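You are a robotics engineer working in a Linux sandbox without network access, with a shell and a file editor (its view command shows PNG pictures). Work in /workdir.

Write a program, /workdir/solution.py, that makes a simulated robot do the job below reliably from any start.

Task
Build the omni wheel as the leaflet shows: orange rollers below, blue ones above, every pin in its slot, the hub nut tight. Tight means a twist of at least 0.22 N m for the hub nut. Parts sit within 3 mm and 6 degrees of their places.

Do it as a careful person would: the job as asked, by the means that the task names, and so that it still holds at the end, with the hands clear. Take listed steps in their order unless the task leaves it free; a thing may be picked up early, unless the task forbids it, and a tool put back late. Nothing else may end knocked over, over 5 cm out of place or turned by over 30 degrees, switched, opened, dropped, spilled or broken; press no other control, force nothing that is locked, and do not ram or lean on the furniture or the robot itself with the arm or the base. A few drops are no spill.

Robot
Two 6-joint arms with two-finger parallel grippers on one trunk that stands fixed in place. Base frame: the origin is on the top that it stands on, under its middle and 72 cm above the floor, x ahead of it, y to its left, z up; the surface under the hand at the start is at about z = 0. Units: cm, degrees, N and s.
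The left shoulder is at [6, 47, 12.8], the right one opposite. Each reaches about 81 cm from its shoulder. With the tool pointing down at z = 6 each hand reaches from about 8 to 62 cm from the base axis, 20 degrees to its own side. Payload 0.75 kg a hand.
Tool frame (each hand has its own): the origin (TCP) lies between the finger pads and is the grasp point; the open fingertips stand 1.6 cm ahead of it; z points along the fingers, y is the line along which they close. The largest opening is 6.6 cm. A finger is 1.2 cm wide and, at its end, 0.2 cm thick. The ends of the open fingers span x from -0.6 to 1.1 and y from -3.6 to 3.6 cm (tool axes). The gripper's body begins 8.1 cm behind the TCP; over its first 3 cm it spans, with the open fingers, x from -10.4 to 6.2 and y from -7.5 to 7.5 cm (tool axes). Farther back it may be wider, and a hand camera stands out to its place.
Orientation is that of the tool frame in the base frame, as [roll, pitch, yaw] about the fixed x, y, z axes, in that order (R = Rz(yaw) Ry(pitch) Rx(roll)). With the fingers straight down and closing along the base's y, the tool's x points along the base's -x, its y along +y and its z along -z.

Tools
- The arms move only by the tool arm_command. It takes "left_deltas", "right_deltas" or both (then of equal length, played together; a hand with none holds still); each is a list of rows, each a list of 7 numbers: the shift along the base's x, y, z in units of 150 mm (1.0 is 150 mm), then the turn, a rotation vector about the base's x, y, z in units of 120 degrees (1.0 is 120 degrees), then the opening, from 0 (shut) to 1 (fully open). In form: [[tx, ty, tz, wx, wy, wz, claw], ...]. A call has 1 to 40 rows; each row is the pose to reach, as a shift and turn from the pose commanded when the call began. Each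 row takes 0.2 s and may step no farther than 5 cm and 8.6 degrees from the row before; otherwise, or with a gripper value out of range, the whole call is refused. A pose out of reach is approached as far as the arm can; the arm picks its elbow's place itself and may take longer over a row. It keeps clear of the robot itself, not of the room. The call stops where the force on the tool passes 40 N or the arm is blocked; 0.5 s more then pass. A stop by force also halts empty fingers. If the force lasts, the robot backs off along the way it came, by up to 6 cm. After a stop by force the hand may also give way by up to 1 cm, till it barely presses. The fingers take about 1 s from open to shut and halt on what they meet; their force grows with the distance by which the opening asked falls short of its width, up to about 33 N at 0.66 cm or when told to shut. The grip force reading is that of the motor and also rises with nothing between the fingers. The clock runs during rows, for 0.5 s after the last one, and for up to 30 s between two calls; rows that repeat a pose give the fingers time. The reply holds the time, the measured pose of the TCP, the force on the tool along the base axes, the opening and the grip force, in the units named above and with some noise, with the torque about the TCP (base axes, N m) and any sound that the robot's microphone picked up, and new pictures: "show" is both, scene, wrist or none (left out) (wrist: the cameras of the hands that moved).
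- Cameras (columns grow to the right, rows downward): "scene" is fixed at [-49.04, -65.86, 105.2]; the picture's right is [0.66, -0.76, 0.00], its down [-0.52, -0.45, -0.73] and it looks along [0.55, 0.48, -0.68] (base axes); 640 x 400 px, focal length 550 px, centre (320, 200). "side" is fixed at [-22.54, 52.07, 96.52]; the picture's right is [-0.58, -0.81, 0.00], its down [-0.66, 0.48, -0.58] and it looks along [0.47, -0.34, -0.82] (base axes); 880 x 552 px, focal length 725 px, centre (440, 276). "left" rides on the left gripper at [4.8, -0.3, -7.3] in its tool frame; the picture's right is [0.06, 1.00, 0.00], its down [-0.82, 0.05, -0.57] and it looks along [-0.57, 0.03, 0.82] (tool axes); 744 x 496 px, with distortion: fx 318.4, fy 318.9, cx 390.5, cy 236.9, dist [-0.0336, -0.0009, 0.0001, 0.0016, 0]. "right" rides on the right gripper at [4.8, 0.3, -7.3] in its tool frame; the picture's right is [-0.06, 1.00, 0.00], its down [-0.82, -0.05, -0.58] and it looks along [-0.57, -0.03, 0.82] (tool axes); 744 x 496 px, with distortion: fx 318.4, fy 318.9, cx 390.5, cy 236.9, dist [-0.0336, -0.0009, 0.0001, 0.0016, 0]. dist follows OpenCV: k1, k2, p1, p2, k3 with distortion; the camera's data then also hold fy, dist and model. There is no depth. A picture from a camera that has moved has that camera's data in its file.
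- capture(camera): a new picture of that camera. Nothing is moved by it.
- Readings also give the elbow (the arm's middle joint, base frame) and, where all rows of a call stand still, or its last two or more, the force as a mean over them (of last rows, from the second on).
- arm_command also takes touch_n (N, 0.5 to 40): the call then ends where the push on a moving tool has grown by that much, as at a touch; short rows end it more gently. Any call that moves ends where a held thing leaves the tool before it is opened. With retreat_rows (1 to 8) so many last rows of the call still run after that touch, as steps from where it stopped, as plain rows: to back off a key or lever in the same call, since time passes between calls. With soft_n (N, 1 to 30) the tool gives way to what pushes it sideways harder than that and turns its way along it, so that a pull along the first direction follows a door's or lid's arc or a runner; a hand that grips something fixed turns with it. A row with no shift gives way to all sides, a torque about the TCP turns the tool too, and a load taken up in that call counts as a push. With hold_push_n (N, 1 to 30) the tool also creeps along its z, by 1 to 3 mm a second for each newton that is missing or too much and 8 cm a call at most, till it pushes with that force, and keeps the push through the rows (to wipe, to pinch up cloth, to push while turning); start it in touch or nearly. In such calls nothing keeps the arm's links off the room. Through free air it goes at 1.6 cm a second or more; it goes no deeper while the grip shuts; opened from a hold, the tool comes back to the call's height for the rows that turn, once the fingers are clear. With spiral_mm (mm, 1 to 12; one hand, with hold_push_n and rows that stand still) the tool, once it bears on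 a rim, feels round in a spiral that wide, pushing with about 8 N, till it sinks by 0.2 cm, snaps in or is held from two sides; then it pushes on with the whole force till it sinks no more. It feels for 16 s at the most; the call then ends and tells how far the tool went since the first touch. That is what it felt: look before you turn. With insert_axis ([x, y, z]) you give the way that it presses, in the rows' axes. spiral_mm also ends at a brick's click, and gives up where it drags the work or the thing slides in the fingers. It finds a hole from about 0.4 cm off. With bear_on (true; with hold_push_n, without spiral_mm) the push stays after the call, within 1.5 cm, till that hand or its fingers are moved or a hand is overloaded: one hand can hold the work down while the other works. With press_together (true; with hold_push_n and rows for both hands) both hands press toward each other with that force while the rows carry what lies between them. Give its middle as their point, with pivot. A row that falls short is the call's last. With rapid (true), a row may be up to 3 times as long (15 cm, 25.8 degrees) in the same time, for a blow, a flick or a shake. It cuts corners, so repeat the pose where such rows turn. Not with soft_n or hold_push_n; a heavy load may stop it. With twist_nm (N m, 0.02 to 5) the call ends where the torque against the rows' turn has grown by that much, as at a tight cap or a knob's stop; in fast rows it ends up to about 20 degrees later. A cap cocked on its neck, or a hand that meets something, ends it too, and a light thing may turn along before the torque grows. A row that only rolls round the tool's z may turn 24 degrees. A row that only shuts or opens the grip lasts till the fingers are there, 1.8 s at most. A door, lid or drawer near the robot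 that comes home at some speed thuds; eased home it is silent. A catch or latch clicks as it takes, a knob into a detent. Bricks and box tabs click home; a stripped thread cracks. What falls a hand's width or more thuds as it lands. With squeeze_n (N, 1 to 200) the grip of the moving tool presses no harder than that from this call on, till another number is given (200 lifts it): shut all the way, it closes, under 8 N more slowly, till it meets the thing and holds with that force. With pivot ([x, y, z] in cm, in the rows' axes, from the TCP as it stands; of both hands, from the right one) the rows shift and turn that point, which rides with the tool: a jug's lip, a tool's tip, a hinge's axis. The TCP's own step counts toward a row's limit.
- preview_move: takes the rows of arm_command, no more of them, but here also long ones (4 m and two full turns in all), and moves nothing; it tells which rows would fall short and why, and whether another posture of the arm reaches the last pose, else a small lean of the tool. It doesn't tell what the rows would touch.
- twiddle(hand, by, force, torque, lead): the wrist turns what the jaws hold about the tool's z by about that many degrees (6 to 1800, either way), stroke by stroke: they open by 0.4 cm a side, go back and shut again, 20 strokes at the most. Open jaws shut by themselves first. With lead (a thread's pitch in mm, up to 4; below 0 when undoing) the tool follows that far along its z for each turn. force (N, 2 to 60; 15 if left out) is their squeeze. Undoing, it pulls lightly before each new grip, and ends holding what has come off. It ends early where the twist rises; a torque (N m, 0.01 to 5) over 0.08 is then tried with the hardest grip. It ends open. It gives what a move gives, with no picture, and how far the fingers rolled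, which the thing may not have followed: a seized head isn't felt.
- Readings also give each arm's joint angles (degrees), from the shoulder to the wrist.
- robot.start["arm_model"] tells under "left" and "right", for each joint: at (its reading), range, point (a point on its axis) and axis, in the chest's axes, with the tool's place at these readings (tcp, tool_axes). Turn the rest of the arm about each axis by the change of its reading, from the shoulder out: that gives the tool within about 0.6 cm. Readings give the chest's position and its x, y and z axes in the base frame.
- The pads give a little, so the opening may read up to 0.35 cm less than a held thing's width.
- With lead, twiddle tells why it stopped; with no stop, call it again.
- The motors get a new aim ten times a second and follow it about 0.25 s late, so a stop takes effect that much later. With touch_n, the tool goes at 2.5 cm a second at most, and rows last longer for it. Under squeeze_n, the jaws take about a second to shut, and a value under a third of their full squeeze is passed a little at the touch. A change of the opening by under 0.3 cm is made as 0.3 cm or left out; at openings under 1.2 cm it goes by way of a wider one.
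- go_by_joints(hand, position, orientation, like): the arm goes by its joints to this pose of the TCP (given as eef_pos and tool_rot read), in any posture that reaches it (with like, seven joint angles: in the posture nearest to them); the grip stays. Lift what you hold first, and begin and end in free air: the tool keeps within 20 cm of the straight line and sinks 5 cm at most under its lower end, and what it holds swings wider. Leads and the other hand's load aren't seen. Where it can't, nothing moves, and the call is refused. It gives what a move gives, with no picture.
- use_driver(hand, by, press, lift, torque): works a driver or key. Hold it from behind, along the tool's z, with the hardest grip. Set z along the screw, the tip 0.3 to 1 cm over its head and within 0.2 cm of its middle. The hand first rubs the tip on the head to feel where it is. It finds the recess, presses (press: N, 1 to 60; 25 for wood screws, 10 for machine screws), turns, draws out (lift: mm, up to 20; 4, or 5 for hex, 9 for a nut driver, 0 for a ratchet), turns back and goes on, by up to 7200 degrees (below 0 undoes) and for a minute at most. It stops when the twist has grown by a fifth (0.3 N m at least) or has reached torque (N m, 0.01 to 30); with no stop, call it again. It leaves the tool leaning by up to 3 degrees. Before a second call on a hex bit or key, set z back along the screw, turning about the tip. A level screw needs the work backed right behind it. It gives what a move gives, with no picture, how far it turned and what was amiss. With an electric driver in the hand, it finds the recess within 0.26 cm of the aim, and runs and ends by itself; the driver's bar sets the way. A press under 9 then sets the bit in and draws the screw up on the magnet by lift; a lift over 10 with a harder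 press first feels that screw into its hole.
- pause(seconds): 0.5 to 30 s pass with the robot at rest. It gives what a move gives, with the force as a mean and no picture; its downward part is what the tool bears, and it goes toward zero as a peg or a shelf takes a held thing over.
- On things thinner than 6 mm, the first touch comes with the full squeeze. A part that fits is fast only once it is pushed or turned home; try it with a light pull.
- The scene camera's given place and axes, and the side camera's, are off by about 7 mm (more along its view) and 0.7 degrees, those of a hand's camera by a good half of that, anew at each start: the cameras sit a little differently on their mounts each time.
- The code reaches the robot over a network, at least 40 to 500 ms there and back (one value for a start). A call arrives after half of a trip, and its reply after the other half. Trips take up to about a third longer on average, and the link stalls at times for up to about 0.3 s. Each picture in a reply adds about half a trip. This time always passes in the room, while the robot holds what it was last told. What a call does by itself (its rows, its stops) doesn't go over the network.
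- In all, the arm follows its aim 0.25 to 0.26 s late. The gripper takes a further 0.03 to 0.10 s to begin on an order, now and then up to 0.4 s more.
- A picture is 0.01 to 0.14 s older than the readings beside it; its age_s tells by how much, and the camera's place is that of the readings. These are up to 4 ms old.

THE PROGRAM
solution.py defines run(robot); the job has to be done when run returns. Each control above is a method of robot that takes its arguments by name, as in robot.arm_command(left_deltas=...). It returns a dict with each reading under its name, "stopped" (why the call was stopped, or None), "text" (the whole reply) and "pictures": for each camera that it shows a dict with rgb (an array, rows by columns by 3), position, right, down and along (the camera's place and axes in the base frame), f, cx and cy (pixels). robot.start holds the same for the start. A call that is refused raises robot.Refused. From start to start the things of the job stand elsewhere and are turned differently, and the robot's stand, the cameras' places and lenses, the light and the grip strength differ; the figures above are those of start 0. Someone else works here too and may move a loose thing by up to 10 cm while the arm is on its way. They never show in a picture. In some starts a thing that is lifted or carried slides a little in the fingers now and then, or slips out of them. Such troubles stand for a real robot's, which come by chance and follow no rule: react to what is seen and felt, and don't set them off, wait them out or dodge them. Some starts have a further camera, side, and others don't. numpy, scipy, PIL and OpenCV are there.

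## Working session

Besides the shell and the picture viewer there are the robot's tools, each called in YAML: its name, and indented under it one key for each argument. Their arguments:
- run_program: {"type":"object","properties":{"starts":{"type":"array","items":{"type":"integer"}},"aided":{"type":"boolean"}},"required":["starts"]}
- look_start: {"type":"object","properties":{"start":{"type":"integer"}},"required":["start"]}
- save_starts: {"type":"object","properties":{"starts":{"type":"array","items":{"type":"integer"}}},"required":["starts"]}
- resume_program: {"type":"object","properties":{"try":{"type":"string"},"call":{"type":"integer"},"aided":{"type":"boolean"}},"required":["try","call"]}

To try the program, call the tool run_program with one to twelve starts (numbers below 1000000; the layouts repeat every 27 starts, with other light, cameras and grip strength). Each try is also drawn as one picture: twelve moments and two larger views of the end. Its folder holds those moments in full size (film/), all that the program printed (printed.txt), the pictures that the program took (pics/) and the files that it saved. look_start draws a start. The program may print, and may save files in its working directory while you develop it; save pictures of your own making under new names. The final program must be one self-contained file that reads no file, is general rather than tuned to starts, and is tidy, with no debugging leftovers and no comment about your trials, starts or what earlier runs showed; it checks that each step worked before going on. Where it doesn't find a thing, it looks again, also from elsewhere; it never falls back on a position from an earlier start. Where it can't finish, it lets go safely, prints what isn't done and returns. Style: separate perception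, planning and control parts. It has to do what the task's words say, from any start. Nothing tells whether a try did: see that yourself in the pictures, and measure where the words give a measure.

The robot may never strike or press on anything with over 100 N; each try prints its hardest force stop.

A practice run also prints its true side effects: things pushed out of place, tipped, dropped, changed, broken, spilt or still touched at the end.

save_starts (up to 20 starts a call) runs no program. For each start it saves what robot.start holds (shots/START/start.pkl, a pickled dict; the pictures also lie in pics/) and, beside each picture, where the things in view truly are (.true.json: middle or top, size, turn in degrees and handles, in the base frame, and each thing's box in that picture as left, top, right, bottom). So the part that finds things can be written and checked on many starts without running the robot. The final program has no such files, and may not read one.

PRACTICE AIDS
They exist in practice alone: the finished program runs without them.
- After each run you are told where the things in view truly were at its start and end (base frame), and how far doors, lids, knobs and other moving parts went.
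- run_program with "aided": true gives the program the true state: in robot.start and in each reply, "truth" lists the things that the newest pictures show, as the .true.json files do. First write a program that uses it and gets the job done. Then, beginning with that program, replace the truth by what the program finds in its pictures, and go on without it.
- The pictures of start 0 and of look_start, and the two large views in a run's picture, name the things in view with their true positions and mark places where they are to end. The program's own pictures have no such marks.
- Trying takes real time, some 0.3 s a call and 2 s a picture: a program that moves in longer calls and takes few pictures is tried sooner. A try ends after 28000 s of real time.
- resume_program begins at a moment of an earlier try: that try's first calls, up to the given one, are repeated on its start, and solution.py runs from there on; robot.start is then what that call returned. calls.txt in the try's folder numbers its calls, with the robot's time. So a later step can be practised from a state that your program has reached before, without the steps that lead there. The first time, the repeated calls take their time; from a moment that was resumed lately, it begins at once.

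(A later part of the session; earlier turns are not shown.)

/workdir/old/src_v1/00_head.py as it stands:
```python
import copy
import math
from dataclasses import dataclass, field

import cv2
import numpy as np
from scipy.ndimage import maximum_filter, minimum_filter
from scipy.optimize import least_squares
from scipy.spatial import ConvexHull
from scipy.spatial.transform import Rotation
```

View /workdir/tmp/a.png

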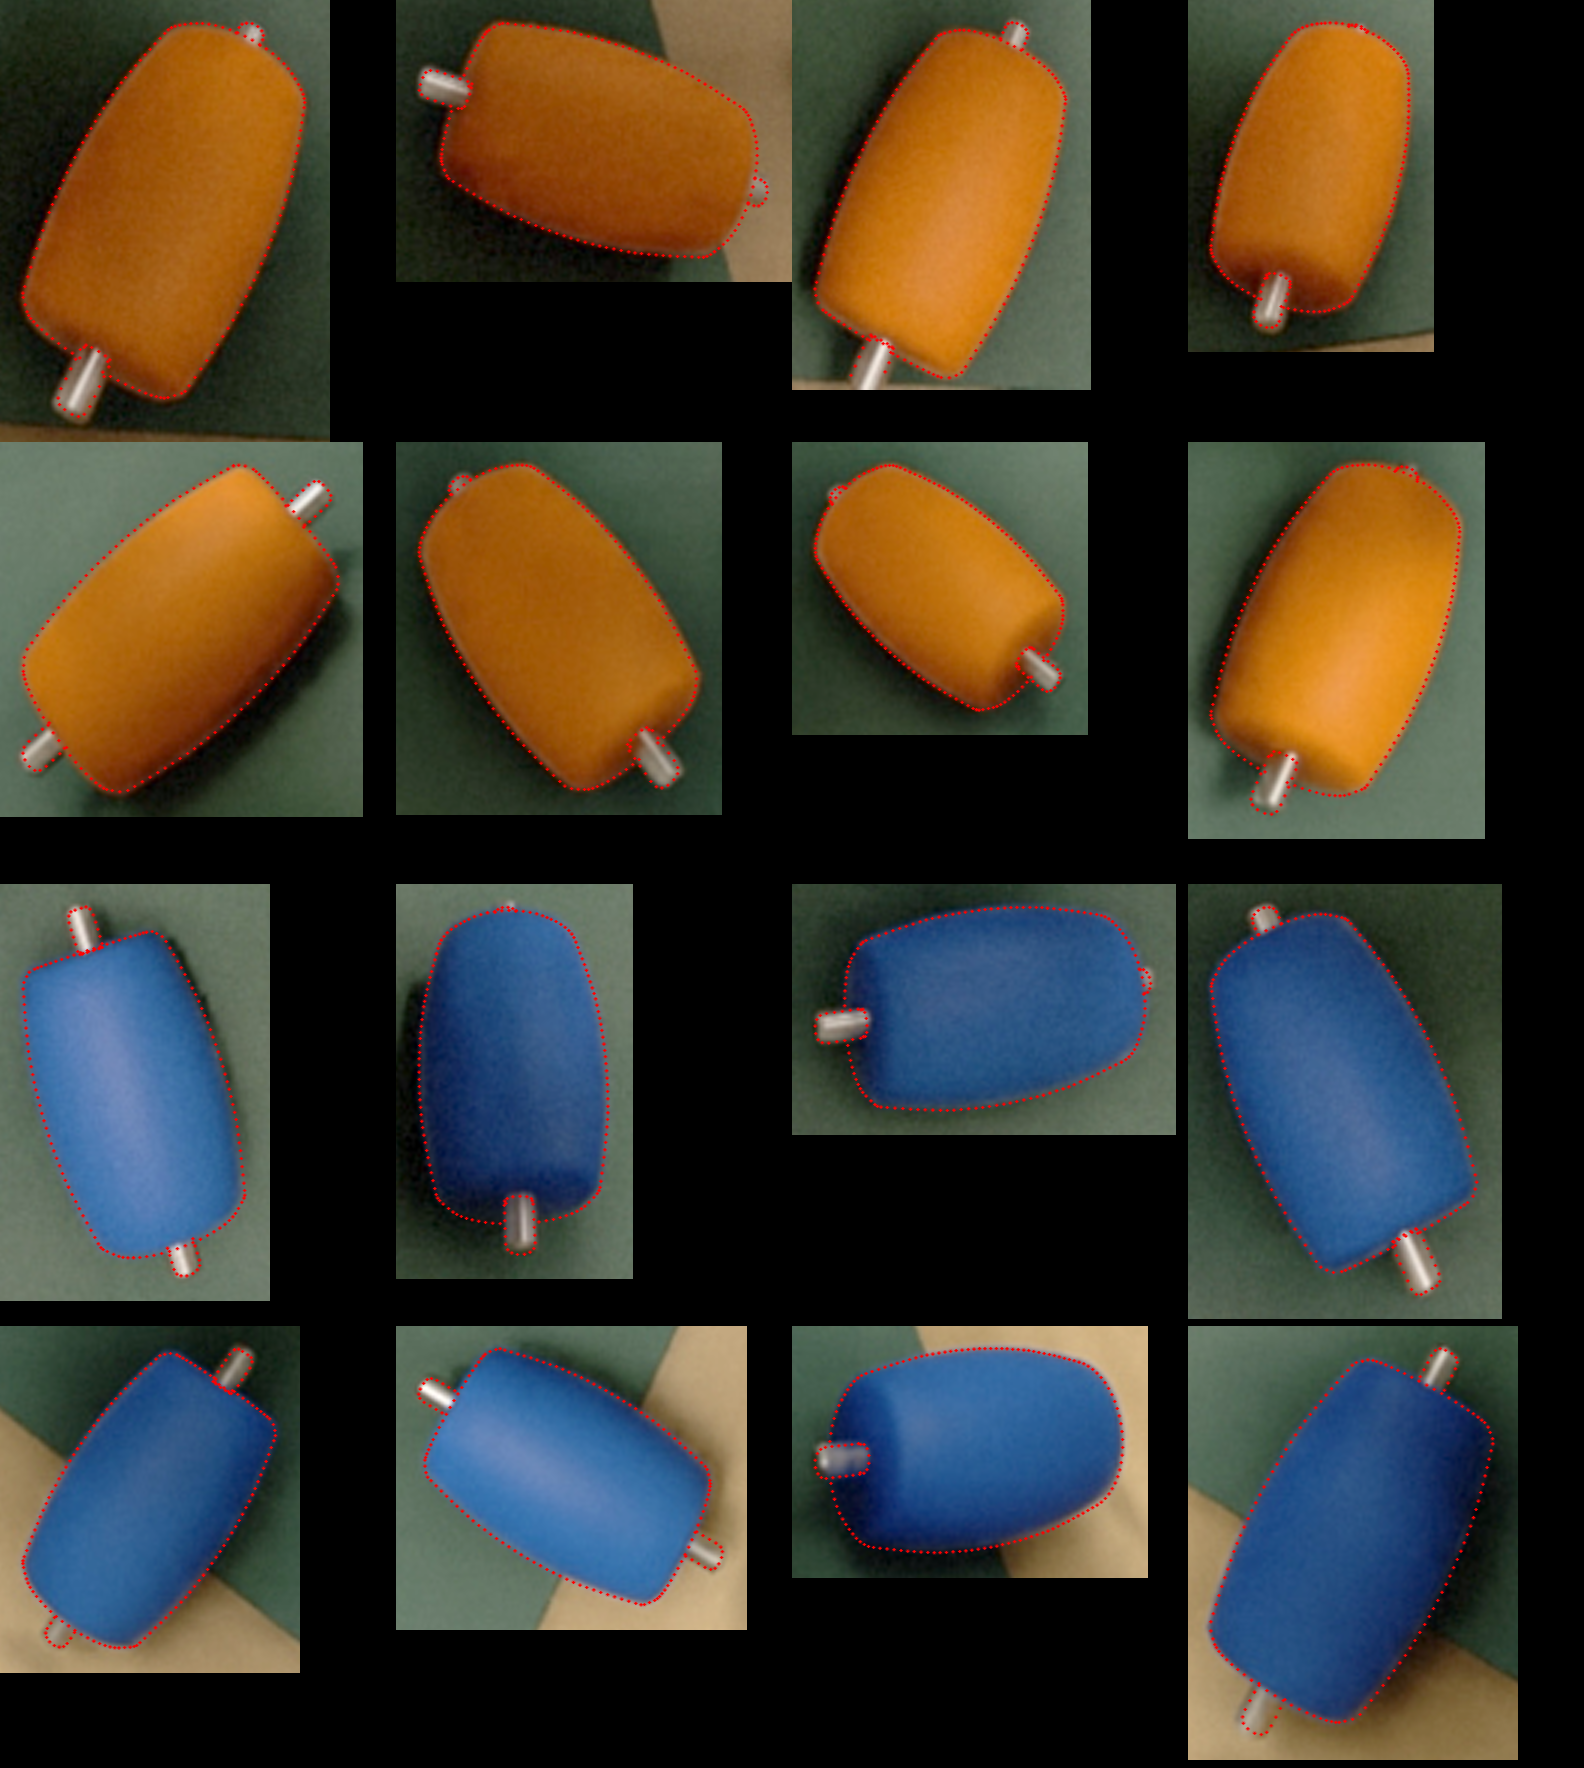

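```bash
cd /workdir && ls && wc -l src/*.py dev/*.py && cat src/00_head.py src/10_geometry.py src/15_arm.py src/20_shapes.py
```

```text
dev
old
pics
runs
shots
solution.py
src
start0
tmp
    14 src/00_head.py
    88 src/10_geometry.py
    70 src/15_arm.py
   247 src/20_shapes.py
   172 src/30_vision.py
    97 src/32_find.py
    78 src/35_calib.py
   103 src/40_scene.py
    90 src/50_plan.py
   199 src/55_grasp.py
   124 src/60_hand.py
   161 src/70_crew.py
    73 src/80_build.py
    35 dev/base0.py
    32 dev/dbg.py
    27 dev/kin0.py
    56 dev/lib.py
    47 dev/meas.py
    42 dev/mfit.py
    11 dev/mont.py
    18 dev/t1.py
    31 dev/t10.py
     8 dev/t11.py
    28 dev/t12.py
    18 dev/t13.py
    21 dev/t14.py
     7 dev/t15.py
     8 dev/t16.py
    22 dev/t17.py
    18 dev/t18.py
    25 dev/t19.py
    36 dev/t2.py
    25 dev/t20.py
    10 dev/t21.py
    13 dev/t22.py
    12 dev/t23.py
    12 dev/t24.py
    29 dev/t3.py
    11 dev/t4.py
    20 dev/t5.py
    38 dev/t6.py
    19 dev/t7.py
    14 dev/t8.py
    37 dev/t9.py
    34 dev/x_cal.py
    45 dev/x_ctl.py
    39 dev/x_fric.py
    18 dev/x_parts.py
    25 dev/x_prev.py
     6 dev/x_roll.py
     6 dev/x_survey.py
  2419 total
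import copy
import functools
import itertools
import math
from dataclasses import dataclass, replace

import cv2
import numpy as np
from scipy.ndimage import binary_fill_holes, maximum_filter, minimum_filter
from scipy.optimize import least_squares, linear_sum_assignment
from scipy.spatial import ConvexHull
from scipy.spatial.transform import Rotation


# ============================================================================
# Geometry: poses are 4 x 4 matrices, lengths cm, angles degrees
# ============================================================================

def turn(axis, angle):
    """Pose that turns by the angle about 'x', 'y' or 'z'."""
    c, s = math.cos(math.radians(angle)), math.sin(math.radians(angle))
    i, j = {"x": (1, 2), "y": (2, 0), "z": (0, 1)}[axis]
    T = np.eye(4)
    T[i, i], T[i, j], T[j, i], T[j, j] = c, -s, s, c
    return T


def shift(x, y=None, z=None):
    T = np.eye(4)
    T[:3, 3] = x if y is None else (x, y, z)
    return T


def pose(rotation, position):
    T = np.eye(4)
    T[:3, :3], T[:3, 3] = rotation, position
    return T


def inv(T):
    return pose(T[:3, :3].T, -T[:3, :3].T @ T[:3, 3])


def apply(T, points):
    return np.asarray(points, float) @ T[:3, :3].T + T[:3, 3]


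def rotvec(R):
    return Rotation.from_matrix(R[:3, :3]).as_rotvec(degrees=True)


def from_vector(v):
    """Pose from a shift and a rotation vector."""
    return pose(Rotation.from_rotvec(v[3:], degrees=True).as_matrix(), v[:3])


def to_vector(T):
    return np.r_[T[:3, 3], rotvec(T)]


def unit(v):
    return v / np.maximum(np.linalg.norm(v, axis=-1, keepdims=True), 1e-9)


def norm(v):
    return float(np.linalg.norm(v))


def wrap(angle, period=360.0):
    return (angle + period / 2) % period - period / 2


def heading(v):
    return math.degrees(math.atan2(v[1], v[0]))


def tilt(T):
    """Angle between a pose's z and the vertical."""
    return math.degrees(math.acos(min(1.0, abs(T[2, 2]))))


def level(T):
    """The pose with its z set upright."""
    return shift(T[:3, 3]) @ turn("z", heading(T[:3, 0]))


def between(A, B, share):
    """The pose that share of the straight way from A to B."""
    return pose(A[:3, :3] @ Rotation.from_rotvec(share * rotvec(inv(A) @ B), degrees=True).as_matrix(),
                A[:3, 3] + share * (B[:3, 3] - A[:3, 3]))


def raised(T, height):
    return shift(0, 0, height) @ T


def apart(A, B):
    """Horizontal distance between two poses."""
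    return norm(A[:2, 3] - B[:2, 3])


DOWN = turn("y", 180)
# ============================================================================
# The arm: joints are pan, lift, bend, roll, flex and spin, from the shoulder out
# ============================================================================

UPPER_ARM, ELBOW_OFFSET, FOREARM, HAND_LENGTH = 30.0, 5.94, 30.0, 20.0
FULL_OPENING = 6.6
JOINT_AXES = "zyyzyz"
LINKS = (np.eye(4), np.eye(4), shift(ELBOW_OFFSET, 0, UPPER_ARM), shift(0, 0, FOREARM), np.eye(4), np.eye(4))
JOINT_LOW = np.array([-165, -95, 30, -80, 12, -168])
JOINT_HIGH = np.array([165, 64, 168, 80, 121, 168])


def chain(root, q):
    """Frames of the six joints and of the tool; root is the shoulder's pose."""
    frames, T = [], root
    for link, axis, angle in zip(LINKS, JOINT_AXES, q):
        T = T @ link @ turn(axis, angle)
        frames.append(T)
    return frames + [T @ shift(0, 0, HAND_LENGTH)]


def joints_for(root, T):
    """Joint angles (elbow up) for a tool pose, or None if it is out of reach."""
    T = inv(root) @ T
    x, y, z = T[:3, 3] - HAND_LENGTH * T[:3, 2]
    upper = math.hypot(UPPER_ARM, ELBOW_OFFSET)
    cosine = (x * x + y * y + z * z - upper ** 2 - FOREARM ** 2) / (2 * upper * FOREARM)
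    if abs(cosine) >= 1:
        return None
    knee, kink = math.acos(cosine), math.atan2(ELBOW_OFFSET, UPPER_ARM)
    lift = math.atan2(math.hypot(x, y), z) - math.atan2(FOREARM * math.sin(knee), upper + FOREARM * cosine) - kink
    pan, lift, bend = np.degrees([math.atan2(y, x), lift, knee + kink])
    M = (turn("z", pan) @ turn("y", lift + bend)).T[:3, :3] @ T[:3, :3]
    wrist = math.atan2(M[1, 2], M[0, 2]), math.acos(np.clip(M[2, 2], -1, 1)), math.atan2(M[2, 1], -M[2, 0])
    return np.r_[pan, lift, bend, np.degrees(wrist)]


def jacobian(frames):
    """Shift (cm) and turn (degrees) of the tool per degree of each joint."""
    axes = np.array([F[:3, "xyz".index(a)] for F, a in zip(frames, JOINT_AXES)])
    levers = frames[6][:3, 3] - np.array([F[:3, 3] for F in frames[:6]])
    return np.vstack([np.radians(np.cross(axes, levers)).T, axes.T])


class Arm:
    """Where an arm's tool and camera truly are at given joint readings."""

    # How far off the shoulder's pose, the joints' zeros and the camera's mount may be.
    DOUBT = np.r_[0.4, 0.4, 0.2, 0.3, 0.3, 0.05, 2.0, 0.8, 0.8, 3.0, 2.0, 2.5, 0.4, 0.4, 0.4, 0.5, 0.5, 0.5]

    def __init__(self, side, shoulder, mount):
        self.side, self.shoulder = side, np.array(shoulder)
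        self.given_root, self.given_mount = shift(shoulder), mount
        self.correct(np.zeros(18))

    def correct(self, errors):
        self.errors, self.zeros = errors, errors[6:12]
        self.root = self.given_root @ from_vector(errors[:6])
        self.mount = self.given_mount @ from_vector(errors[12:])

    def tool(self, q):
        return chain(self.root, q + self.zeros)[6]

    def joints(self, T):
        """Readings at which the tool has this pose, or None if it can't."""
        q = joints_for(self.root, T)
        if q is None:
            return None
        q = q - self.zeros
        return q if (q > JOINT_LOW).all() and (q < JOINT_HIGH).all() else None
# ============================================================================
# Shapes of things: edges to look for, and convex solids that hide and obstruct
# ============================================================================

def ring(radius, z, sides=6, phase=0.0):
    a = np.radians(phase + 360.0 * np.arange(sides) / sides)
    return np.c_[radius * np.cos(a), radius * np.sin(a), np.full(sides, float(z))]


def hexagon(across_flats, z, phase=30):
    return ring(across_flats / math.sqrt(3), z, 6, phase)


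def rectangle(x0, x1, y0, y1, z):
    return np.array([(x0, y0, z), (x1, y0, z), (x1, y1, z), (x0, y1, z)], float)


def at_height(outline, z):
    return np.c_[np.asarray(outline, float)[:, :2], np.full(len(outline), float(z))]


def outline_of_round(profile, eye, spacing):
    """The two lines along which a body of revolution turns away from the eye."""
    z, r = profile.T
    slope = np.diff(r) / np.diff(z)
    cosine = (r[:-1] + slope * (eye[2] - z[:-1])) / max(math.hypot(eye[0], eye[1]), 1e-6)
    knots = np.c_[np.repeat(profile, 2, 0)[1:-1], np.repeat(np.arccos(np.clip(cosine, -1, 1)), 2)]
    flat = (np.abs(cosine) >= 1).repeat(2)
    knots = knots[~(flat & np.r_[True, flat[:-1]] & np.r_[flat[1:], True])]
    if len(knots) < 2:
        return []
    way = np.r_[0, np.cumsum(np.linalg.norm(np.diff(knots, axis=0) * np.c_[np.ones((len(knots) - 1, 2)), knots[1:, 1]], axis=1))]
    z, r, a = (np.interp(np.linspace(0, way[-1], 2 + int(way[-1] / spacing)), way, values) for values in knots.T)
    facing = math.atan2(eye[1], eye[0])
    return [np.c_[r * np.cos(facing + side * a), r * np.sin(facing + side * a), z] for side in (-1, 1)]


class Shape:
    """Edge samples, round surfaces and convex solids in a thing's own frame."""

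    def __init__(self, spacing=0.2, face=0.0):
        self.spacing = spacing
        self.face = face   # height of the flat face whose outline tells the thing best
        self.points, self.tangents, self.corners = np.zeros((0, 3)), np.zeros((0, 3)), np.zeros((0, 3))
        self.rounds, self.solids, self.radius = [], [], 0.0

    def add_line(self, corners, closed=False):
        corners = np.asarray(corners, float)
        ends = np.roll(corners, -1, 0) if closed else corners[1:]
        for a, b in zip(corners, ends):
            n = max(1, round(norm(b - a) / self.spacing))
            along = (np.arange(n)[:, None] + 0.5) / n
            self.points = np.vstack([self.points, a + along * (b - a)])
            self.tangents = np.vstack([self.tangents, np.tile(unit(b - a), (n, 1))])

    def add_circle(self, radius, z, frame=np.eye(4)):
        sides = max(12, round(2 * math.pi * radius / self.spacing))
        self.add_line(apply(frame, ring(radius, z, sides)), closed=True)

    def add_solid(self, *corners):
        corners = np.vstack(corners)
        self.solids.append(np.unique(ConvexHull(corners).equations.round(5), axis=0))
        self.corners = np.vstack([self.corners, corners])
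        self.radius = np.linalg.norm(self.corners, axis=1).max()

    def add_prism(self, *layers):
        """A convex solid through the given polygons, with all of its edges."""
        for layer in layers:
            self.add_line(layer, closed=True)
        for corners in zip(*layers):
            self.add_line(corners)
        self.add_solid(*layers)

    def add_round(self, profile, frame=np.eye(4)):
        """A convex body of revolution about the frame's z; the profile lists (z, radius)."""
        self.rounds.append((frame, np.asarray(profile, float)))
        self.add_solid(*[apply(frame, ring(radius, z, 12)) for z, radius in profile])

    def edges(self, eye):
        """Edge samples and outlines of the round bodies, as seen from a point."""
        points, tangents = [self.points], [self.tangents]
        for frame, profile in self.rounds:
            for line in outline_of_round(profile, apply(inv(frame), eye), self.spacing):
                points.append(apply(frame, (line[1:] + line[:-1]) / 2))
                tangents.append(unit(np.diff(line, axis=0)) @ frame[:3, :3].T)
        return np.vstack(points), np.vstack(tangents)

    def hides(self, eye, points, grow=-0.03):
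        """Which points lie behind (or in) the solids, grown by a margin."""
        rays = points - eye
        nearest = eye + rays * np.clip(-(rays @ eye) / (rays * rays).sum(1), 0, 1)[:, None]
        near = np.linalg.norm(nearest, axis=1) < self.radius + 0.2
        hidden = np.zeros(len(points), bool)
        for planes in self.solids if near.any() else ():
            rate = rays[near] @ planes[:, :3].T
            room = grow - (planes[:, :3] @ eye + planes[:, 3])
            t = room / np.where(np.abs(rate) < 1e-9, 1e-9, rate)
            enter = np.where(rate < 0, t, 0.0).max(1)
            leave = np.where(rate >= 0, t, 1.0).min(1)
            hidden[near] |= enter < np.minimum(leave, 1.0)
        return hidden

    def distances(self, points):
        """How far each point lies outside the solids, at least."""
        planes = np.vstack(self.solids)
        firsts = np.cumsum([0] + [len(solid) for solid in self.solids[:-1]])
        return np.maximum.reduceat(points @ planes[:, :3].T + planes[:, 3], firsts, axis=1).min(1)


RIM_RADIUS, CORE_RADIUS, SLOT_RADIUS, HALF_GAP = 6.2, 2.42, 5.15, 1.9
HUB_TOP, MIDDLE_TOP, COVER_TOP, STUD_TOP = 1.5, 2.68, 2.1, 7.6
ROLLER_RADIUS, ROLLER_END, PIN_END, SLOT_DEPTH = 1.15, 1.75, 2.4, 0.33
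BOSS_WIDTH, RING_RADIUS, NUT_RADIUS, NUT_HEIGHT = 3.0, 2.3, 1.95, 1.6


def add_star(shape, z0, z1, phase, slotted, core=CORE_RADIUS):
    """Six spokes with wedge-shaped ends; the gaps between them point to phase + k * 60 degrees."""
    spoke, cos30 = 0.43, math.sqrt(0.75)
    mirror = turn("z", 30) @ np.diag([1, -1, 1, 1]) @ turn("z", -30)
    root, neck, tip = (core / 2 - spoke) / cos30, 2 * (HALF_GAP * cos30 + spoke), math.sqrt(RIM_RADIUS ** 2 - HALF_GAP ** 2)
    half = np.array([(core, root, 0), (neck, HALF_GAP, 0), (tip, HALF_GAP, 0)])
    outline = np.vstack([half, ring(RIM_RADIUS, 0, 60)[4:7], apply(mirror, half[::-1])])
    for k in range(6):
        T = turn("z", phase + 60 * k)
        low, high = apply(T, at_height(outline, z0)), apply(T, at_height(outline, z1))
        shape.add_line(low)
        for z in (z0, z1):
            shape.add_line(apply(T, [(core, -root, z), (core, root, z)]))
        for i in (0, 1, 2, 6, 7, 8):
            shape.add_line([low[i], high[i]])
        if slotted:
            for part in (high[:2], high[2:7], high[7:]):
                shape.add_line(part)
            for M in (T, T @ mirror):
                for x0, x1 in ((neck, SLOT_RADIUS - 0.35), (SLOT_RADIUS + 0.35, tip)):
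                    shape.add_line(apply(M, [(x0, HALF_GAP, z1 - 0.12), (x1, HALF_GAP, z1 - 0.12)]))
        else:
            shape.add_line(high)
        shape.add_solid(low[[0, 1, 7, 8]], high[[0, 1, 7, 8]], apply(T, [(0, 0, z0), (0, 0, z1)]))
        shape.add_solid(low[1:8], high[1:8] - (0, 0, 0.1 if slotted else 0))
    shape.add_solid(hexagon(2 * core, z0, phase + 30), hexagon(2 * core, z1, phase + 30))


def make_hub():
    s = Shape(face=HUB_TOP)
    add_star(s, 0, HUB_TOP, 0, True)
    s.add_prism(hexagon(1.8, HUB_TOP), hexagon(1.8, 5.3), hexagon(1.4, 5.6))
    s.add_round([(5.6, 0.5), (STUD_TOP - 0.1, 0.5)])
    s.add_circle(0.42, STUD_TOP)
    return s


def make_middle():
    s = Shape(face=MIDDLE_TOP)
    add_star(s, 0.05, 1.15, 0, False)
    add_star(s, 1.15, MIDDLE_TOP, 30, True)
    s.add_solid(ring(CORE_RADIUS - 0.1, 0, 12), ring(CORE_RADIUS - 0.1, MIDDLE_TOP, 12))
    s.add_prism(hexagon(BOSS_WIDTH, MIDDLE_TOP), hexagon(BOSS_WIDTH, 4.1), hexagon(2.67, 4.3))
    s.add_line(hexagon(1.88, 4.3), closed=True)
    return s


def make_cover():
    s = Shape(face=1.0)
    add_star(s, 0, 1.0, 30, False, RING_RADIUS - 0.1)
    s.add_round([(0, RING_RADIUS), (COVER_TOP, RING_RADIUS)])
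    s.add_circle(RING_RADIUS, COVER_TOP)
    s.add_line(hexagon(3.08, COVER_TOP), closed=True)
    return s


def make_roller(r0=1.15, r1=1.095, r2=0.94, x2=1.62, r3=0.8, x3=1.75, pin=0.19, pinl=2.35, pinc=0.05):
    s = Shape(0.1)
    frame = turn("y", 90)
    half = [(0.4, r0 - (r0 - r1) / 4), (0.8, r1), (1.2, r1 - (r1 - r2) * 0.41), (x2, r2), (x3, r3), (x3 + 0.001, pin)]
    s.add_round([(-x, r) for x, r in half[::-1]] + [(0, r0)] + half, frame)
    for end in (-1, 1):
        s.add_round(sorted([(end * x3, pin), (end * (pinl - pinc), pin), (end * pinl, pin - pinc), (end * (pinl + 0.001), 0.01)]), frame)
        s.add_circle(pin, end * x3, frame)
    return s


def make_nut():
    s = Shape(0.15)
    s.add_round([(0, NUT_RADIUS), (NUT_HEIGHT, NUT_RADIUS)])
    s.add_circle(NUT_RADIUS, 0)
    s.add_circle(NUT_RADIUS, NUT_HEIGHT)
    s.add_circle(0.53, NUT_HEIGHT)
    return s


def make_rack():
    s = Shape(0.25, face=1.55)
    s.add_line(rectangle(-8, 8, -2.95, 2.95, 0.35), closed=True)
    s.add_solid(rectangle(-8, 8, -2.95, 2.95, 0), rectangle(-8, 8, -2.95, 2.95, 0.35))
    for y in (-2.55, 1.95):
        s.add_prism(rectangle(-8, 8, y, y + 0.6, 0.35), rectangle(-8, 8, y, y + 0.6, 1.55))
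        for x in (-5.7, 0, 5.7):
            s.add_solid(*[rectangle(x - 0.8, x + 0.8, y, y + 0.6, z) for z in (1.55, 1.9)])
    return s


def make_leaflet():
    """The sheet in its own plane, from the middle of its lower edge, with its stand behind it."""
    s = Shape(0.6)
    sheet = rectangle(-21, 21, 0, 29.7, 0)
    s.add_line(sheet, closed=True)
    for x in np.linspace(-20.15, 20.15, 5):
        s.add_line([(x, 0.75, 0), (x, 27, 0)])
    for y in (0.75, 13.9, 27):
        s.add_line([(-20.15, y, 0), (20.15, y, 0)])
    s.add_circle(4.5, 0, shift(15.1, 6.5, 0))
    s.add_solid(sheet, rectangle(-21, 21, -0.6, 7, -13), rectangle(-21, 21, -0.6, 0, 0))
    return s


def make_fingers(opening):
    """Both fingers in the tool frame: their outlines as the hand's camera sees them, and their bulk."""
    s = Shape(0.1)
    outline = np.array([(1.98, 1.91, -3.58), (0.86, 0.02, 1.62), (-0.16, 0.01, 1.61), (-2.05, 0.52, -3.58)])
    bulk = np.vstack([outline, [(0.86, 0.2, 1.62), (-0.16, 0.2, 1.62)], rectangle(-2.85, 2.65, 0.55, 3, -5.5)])
    for side in (-1, 1):
        s.add_line((outline + (0, opening / 2, 0)) * (1, side, 1))
        s.add_solid((bulk + (0, opening / 2, 0)) * (1, side, 1))
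        s.add_solid(*[rectangle(-2.85, 2.65, side * (opening / 2 + 0.55), side * 7.5, z) for z in (-5, -8)])
    return s


HUB, MIDDLE, COVER, NUT = "hub", "middle plate", "cover plate", "hub nut"
ORANGE, BLUE, RACK, LEAFLET = "orange roller", "blue roller", "rack", "leaflet"
SHAPES = {HUB: make_hub(), MIDDLE: make_middle(), COVER: make_cover(), NUT: make_nut(),
          ORANGE: make_roller(), BLUE: make_roller(), RACK: make_rack(), LEAFLET: make_leaflet()}


@dataclass(eq=False)
class Thing:
    kind: str
    T: np.ndarray
    shape: Shape = None
    support: float = 0.0   # share of its expected edges that the last picture had
    count: int = 0         # number of its edge samples in that picture

    def __post_init__(self):
        self.shape = self.shape or SHAPES[self.kind]

    def at(self, T):
        return replace(self, T=T)
```

```bash
cd /workdir && cat src/30_vision.py src/32_find.py
```

```text
# ============================================================================
# Perception, part 1: pictures, and fitting a shape's edges to them
# ============================================================================

class View:
    """One picture; self.T is the camera's pose in the base frame."""

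    def __init__(self, picture):
        self.rgb = picture["rgb"]
        self.size = np.array(self.rgb.shape[1::-1])
        self.f = np.array([picture["f"], picture.get("fy", picture["f"])])
        self.centre = np.array([picture["cx"], picture["cy"]])
        self.dist = np.array(picture.get("dist", np.zeros(5)), float)
        axes = np.c_[picture["right"], picture["down"], picture["along"]]
        self.T = pose(Rotation.from_matrix(axes).as_matrix(), picture["position"])
        self.blockers, self.masks = [], {}
        self.tones = np.sqrt(cv2.GaussianBlur(self.rgb.astype(np.float32), (0, 0), 0.6) + 6.0)

    @property
    def eye(self):
        return self.T[:3, 3]

    def pixels(self, points):
        """Pixels of base-frame points, and whether they are in the picture."""
        p = apply(inv(self.T), points)
        x, y = (p[..., :2] / np.maximum(p[..., 2:], 1e-3)).T
        k1, k2, p1, p2, _ = self.dist
        r2 = np.minimum(x * x + y * y, 4.0)
        gain = 1 + k1 * r2 + k2 * r2 * r2
        bent = np.stack([x * gain + 2 * p1 * x * y + p2 * (r2 + 2 * x * x),
                         y * gain + p1 * (r2 + 2 * y * y) + 2 * p2 * x * y]).T
        uv = bent * self.f + self.centre
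        return uv, (p[..., 2] > 0.5) & (uv > 3).all(-1) & (uv < self.size - 4).all(-1)

    def rays(self, uv):
        K = np.array([[self.f[0], 0, self.centre[0]], [0, self.f[1], self.centre[1]], [0, 0, 1]])
        xy = cv2.undistortPoints(np.asarray(uv, float).reshape(-1, 1, 2), K, self.dist)[:, 0]
        return unit(np.c_[xy, np.ones(len(xy))] @ self.T[:3, :3].T)

    def on_plane(self, uv, z):
        rays = self.rays(uv)
        return self.eye + rays * ((z - self.eye[2]) / np.minimum(rays[:, 2:], -1e-3))

    def sample(self, image, uv):
        uv = np.asarray(uv, np.float32)
        flat = uv.reshape(-1, 2)
        flat = np.pad(flat, ((0, -len(flat) % 1024), (0, 0))).reshape(-1, 1024, 2)
        values = cv2.remap(image, flat, None, cv2.INTER_LINEAR, borderMode=cv2.BORDER_REPLICATE)
        return values.reshape(-1, *image.shape[2:])[:uv.size // 2].reshape(uv.shape[:-1] + image.shape[2:])

    def sees(self, points, others=()):
        """Which base-frame points are in the picture and not behind a known thing."""
        seen = self.pixels(points)[1]
        for thing in [*self.blockers, *others]:
            back = inv(thing.T)
            seen[seen] = ~thing.shape.hides(apply(back, self.eye), apply(back, points[seen]), grow=0.08)
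        return seen


class HandView(View):
    """A picture of a hand's camera, placed by what is known of the arm."""

    def __init__(self, picture, arm, q, opening):
        super().__init__(picture)
        self.arm, self.q, self.opening, self.fingers = arm, q, opening, make_fingers(opening)
        self.place()

    def place(self):
        self.tool = self.arm.tool(self.q)
        self.T = self.tool @ self.arm.mount
        self.blockers = [Thing("fingers", self.tool, self.fingers)]


def visible_edges(view, shape, T, others=()):
    eye = apply(inv(T), view.eye)
    points, tangents = shape.edges(eye)
    keep = np.linalg.norm(np.cross(tangents, unit(points - eye)), axis=1) > 0.3
    keep[keep] = view.sees(apply(T, points[keep]), others)
    keep[keep] = ~shape.hides(eye, points[keep])
    return points[keep], tangents[keep]


def edge_normals(view, T, points, tangents):
    uv = view.pixels(apply(T, points))[0]
    along = unit(view.pixels(apply(T, points + 0.02 * tangents))[0] - uv)
    return uv, along[:, ::-1] * (1, -1)


def edge_candidates(view, uv, normals, reach):
    """For each sample, the offsets (px) and strengths of the picture's edges along its normal."""
    steps = np.arange(-reach - 1.5, reach + 1.6, 1.0)
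    sideways = normals[:, ::-1] * (1, -1)
    line = uv[:, None] + steps[:, None] * normals[:, None]
    profile = sum(view.sample(view.tones, line + k * sideways[:, None]) for k in (-1.3, 0, 1.3)) / 3
    slope = np.linalg.norm(np.diff(profile, axis=1), axis=2)
    before, here, after = slope[:, :-2], slope[:, 1:-1], slope[:, 2:]
    peak = (here >= before) & (here > after)
    offsets = steps[1:-2] + 0.5 + 0.5 * (before - after) / np.minimum(before - 2 * here + after, -1e-6) * peak
    return offsets, peak * np.clip((here - 0.2) / 0.8, 0, 1) * (0.6 + 0.4 * np.minimum(here / 2.5, 1))


def fit(view, thing, spread, reach=8, others=(), expected=None):
    """The thing at the nearby pose where its edges lie on the picture's; reach is in pixels.

    spread holds the uncertainty of the expected pose (the thing's, if none is given): three shifts
    and three turns, in the thing's own axes.
    """
    T = thing.T
    back = inv(T if expected is None else expected)
    stiffness = np.diag(1 / np.square(spread))
    support, points = 0.0, []
    for window in (reach, max(3, reach // 2), 3):
        points, tangents = visible_edges(view, thing.shape, T, others)
        if len(points) < 8:
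            return replace(thing, support=0.0, count=0)
        uv, normals = edge_normals(view, T, points, tangents)
        offsets, strength = edge_candidates(view, uv, normals, window)
        nudges = np.eye(6) * 1e-2
        J = np.stack([((view.pixels(apply(T @ from_vector(n), points))[0] - uv) * normals).sum(1) * 1e2
                      for n in nudges], 1)
        drift, step = to_vector(back @ T), np.zeros(6)
        for sigma in np.geomspace(max(window / 2, 1), max(window / 5, 0.7), 6):
            miss = offsets - (J @ step)[:, None]
            w = strength * np.exp(-0.5 * (miss / sigma) ** 2)
            w /= w.sum(1, keepdims=True) + 0.15
            gain = 0.15 / sigma ** 2
            H = gain * (J.T * w.sum(1)) @ J + stiffness
            step = np.linalg.solve(H, gain * J.T @ (w * offsets).sum(1) - stiffness @ drift)
        T = T @ from_vector(step)
        miss = offsets - (J @ step)[:, None]
        support = float((np.minimum(strength * 2, 1) * np.exp(-0.5 * (miss / 0.9) ** 2)).max(1).mean())
    return replace(thing, T=T, support=support, count=len(points))


def flattened(view, frame, low, high, scale, others=()):
    """The picture's tones on a rectangle of the frame's xy-plane, and where that plane is in sight."""
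    x, y = (np.arange(a, b, 1 / scale) for a, b in zip(low, high))
    grid = apply(frame, np.stack(np.meshgrid(x, y, [0.0]), -1).reshape(-1, 3))
    tones = view.sample(view.tones, view.pixels(grid)[0]).reshape(len(y), len(x), 3)
    return tones, view.sees(grid, others).reshape(len(y), len(x))


def likely_poses(view, shape, frame, low, high, yaws, count, others=(), scale=5.0, slack=0.2):
    """Poses on a rectangle of the frame's xy-plane at which the edges of the shape's face suit the picture best."""
    tones, seen = flattened(view, frame @ shift(0, 0, shape.face), low, high, scale, others)
    gx, gy = cv2.Sobel(tones, cv2.CV_32F, 1, 0) / 8, cv2.Sobel(tones, cv2.CV_32F, 0, 1) / 8
    doubled = np.dstack([(gx * gx - gy * gy).sum(2), 2 * (gx * gy).sum(2)])
    size = np.linalg.norm(doubled, axis=2, keepdims=True) + 1e-6
    doubled *= np.clip((np.sqrt(size) - 0.1) / 0.5, 0, 1) / size * minimum_filter(seen, 5)[..., None]
    doubled = cv2.GaussianBlur(doubled, (0, 0), slack * scale)
    on_face = (np.abs(shape.points[:, 2] - shape.face) < 0.05) & (np.abs(shape.tangents[:, 2]) < 0.1)
    half = math.ceil(np.linalg.norm(shape.points[on_face, :2], axis=1).max() * scale) + 1
    scores = []
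    for yaw in yaws:
        u, v = np.round(apply(turn("z", yaw), shape.points[on_face])[:, :2] * scale + half).astype(int).T
        angle = 2 * np.arctan2(*apply(turn("z", yaw + 90), shape.tangents[on_face]).T[1::-1])
        pattern = np.zeros((2, 2 * half + 1, 2 * half + 1), np.float32)
        np.add.at(pattern[0], (v, u), np.cos(angle))
        np.add.at(pattern[1], (v, u), np.sin(angle))
        scores.append(sum(cv2.filter2D(doubled[..., k], -1, pattern[k], borderType=cv2.BORDER_CONSTANT)
                          for k in (0, 1)) / len(u))
    best, best_yaw = np.max(scores, 0), np.argmax(scores, 0)
    peaks = np.argwhere((best == maximum_filter(best, round(1.5 * scale))) & (best > 0.05))
    return [(best[v, u], frame @ shift(low[0] + u / scale, low[1] + v / scale, 0) @ turn("z", yaws[best_yaw[v, u]]))
            for v, u in sorted(peaks, key=lambda p: -best[tuple(p)])[:count]]


def home_in(view, thing, spread, others=(), slack=0.7):
    """Fit from a guess whose edges may be off by the slack (cm)."""
    reach = round(np.clip(slack * view.f[0] / norm(thing.T[:3, 3] - view.eye), 5, 20))
    rough = fit(view, thing, spread, reach, others)
    return fit(view, rough, spread, max(4, reach // 2), others, expected=thing.T)
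# ============================================================================
# Perception, part 2: finding things
# ============================================================================

TABLE_LOW, TABLE_HIGH = np.array([-6.0, -72.0]), np.array([68.0, 72.0])
LYING = np.array([1.5, 1.5, 0.03, 0.3, 0.3, 20.0])   # doubt in the pose of a thing that lies flat on the table


def merit(thing):
    """How much of a picture speaks for a fitted thing."""
    return (thing.support - 0.35) * thing.count


def colour_mask(view, kind):
    """Which pixels have the colour of a roller, the nut or a rack."""
    if kind not in view.masks:
        r, g, b = cv2.GaussianBlur(view.rgb.astype(np.float32), (0, 0), 0.8).transpose(2, 0, 1)
        if kind == BLUE:
            mask = binary_fill_holes((b > 1.5 * r + 6) & (b > 1.3 * g))
        elif kind == ORANGE:
            vivid = (r > 35) & (b < 0.25 * r) & (g < 0.65 * r - 0.4 * b)
            mask = binary_fill_holes((vivid | (r - b > 145)) & (g > 0.3 * r))
        elif kind == NUT:
            mask = binary_fill_holes((r > 30) & (b < 0.3 * r) & (g < 0.26 * r))
        else:
            mask = (r > 50) & (b > 0.68 * r) & (g < 1.1 * r)
        view.masks[kind] = mask.astype(np.uint8)
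    return view.masks[kind]


def colour_share(view, thing, others=()):
    """How much of what should show of a roller, the nut or a rack has its colour."""
    if thing.kind == NUT:
        inside = ring(1.3, NUT_HEIGHT, 16)
    elif thing.kind == RACK:
        inside = np.array([(x, y, 0.35) for x in np.linspace(-7.5, 7.5, 16) for y in (-1, 1)])
    else:
        inside = np.vstack([apply(turn("y", 90), ring(0.6, x, 6)) for x in np.linspace(-1.3, 1.3, 5)])
    points = apply(thing.T, inside)
    points = points[view.sees(points, others)]
    if len(points) < 0.3 * len(inside):
        return 0.0
    return float(view.sample(colour_mask(view, thing.kind), view.pixels(points)[0]).mean())


def find_coloured(view, kind, others=(), height=0.1):
    """All rollers of a colour, or the nut, as lying on a surface of that height."""
    mask, found = colour_mask(view, kind).copy(), []
    middle = NUT_HEIGHT / 2 if kind == NUT else ROLLER_RADIUS
    for _ in range(60):
        depth = cv2.distanceTransform(mask, cv2.DIST_L2, 5)
        if depth.max() < 3:
            break
        labels = cv2.connectedComponents((depth > 0.7 * depth.max()).astype(np.uint8))[1]
        uv = np.argwhere(labels == labels.flat[depth.argmax()]).mean(0)[::-1]
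        mask[labels == labels.flat[depth.argmax()]] = 0
        cv2.circle(mask, uv.round().astype(int).tolist(), round(1.5 * depth.max()), 0, -1)
        p = view.on_plane(uv, height + middle)[0]
        thickness = depth.max() * norm(p - view.eye) / view.f[0]
        if (p[:2] < TABLE_LOW).any() or (p[:2] > TABLE_HIGH).any() or thickness < 0.5 or not view.sees(p[None], others)[0]:
            continue
        if kind == NUT:
            guesses = [shift(p - (0, 0, middle))]
        else:
            guesses = [shift(p) @ turn("z", yaw) for yaw in range(0, 180, 30)]
        fits = [home_in(view, Thing(kind, T), LYING, [*others, *found]) for T in guesses]
        best = max(fits, key=lambda thing: thing.support)
        if best.support > 0.45 and colour_share(view, best, others) > 0.7:
            found.append(best)
            outline = cv2.convexHull(view.pixels(apply(best.T, best.shape.corners))[0].round().astype(np.int32))
            cv2.fillConvexPoly(mask, outline, 0)
    return found


def find_outlined(view, kind, others=(), low=TABLE_LOW, high=TABLE_HIGH):
    """Likely places of a hub, a plate or racks that lie flat in a rectangle of the table."""
    if kind != RACK:
        guesses = likely_poses(view, SHAPES[kind], np.eye(4), low, high, np.arange(0, 60, 5), 4, others, scale=4.0)
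        return [home_in(view, Thing(kind, T), (1, 1, 1, 3, 3, 5), others) for score, T in guesses if score > 0.12]
    found = []
    for _, T in likely_poses(view, SHAPES[RACK], np.eye(4), low, high, np.arange(0, 180, 4), 14, others, scale=4.0):
        if colour_share(view, Thing(RACK, T), others) > 0.85:
            fits = [home_in(view, Thing(RACK, T @ shift(0, y, 0)), (1, 1, 0.3, 0.5, 0.5, 4), others, 0.5) for y in (-0.6, 0, 0.6)]
            found.append(max(fits, key=merit))
    return found


def find_leaflet(view):
    """The likeliest pose of the leaflet, which leans back somewhere ahead, facing the robot."""
    guesses = []
    for x in np.arange(42, 62, 1.5):
        for yaw in (-10, -5, 0, 5, 10):
            frame = shift(x, 0, 0.55) @ turn("z", yaw - 90) @ turn("x", 60)
            guesses += [(score, T) for score, T in likely_poses(view, SHAPES[LEAFLET], frame, (-50, -2), (50, 32), [0], 3, scale=2.5, slack=0.35)
                        if abs(T[2, 3] - 0.55) < 1]
    guesses = sorted(guesses, key=lambda guess: -guess[0])[:3]
    return [home_in(view, Thing(LEAFLET, T), (2, 1, 2, 2, 4, 2), slack=1.2) for _, T in guesses]
```

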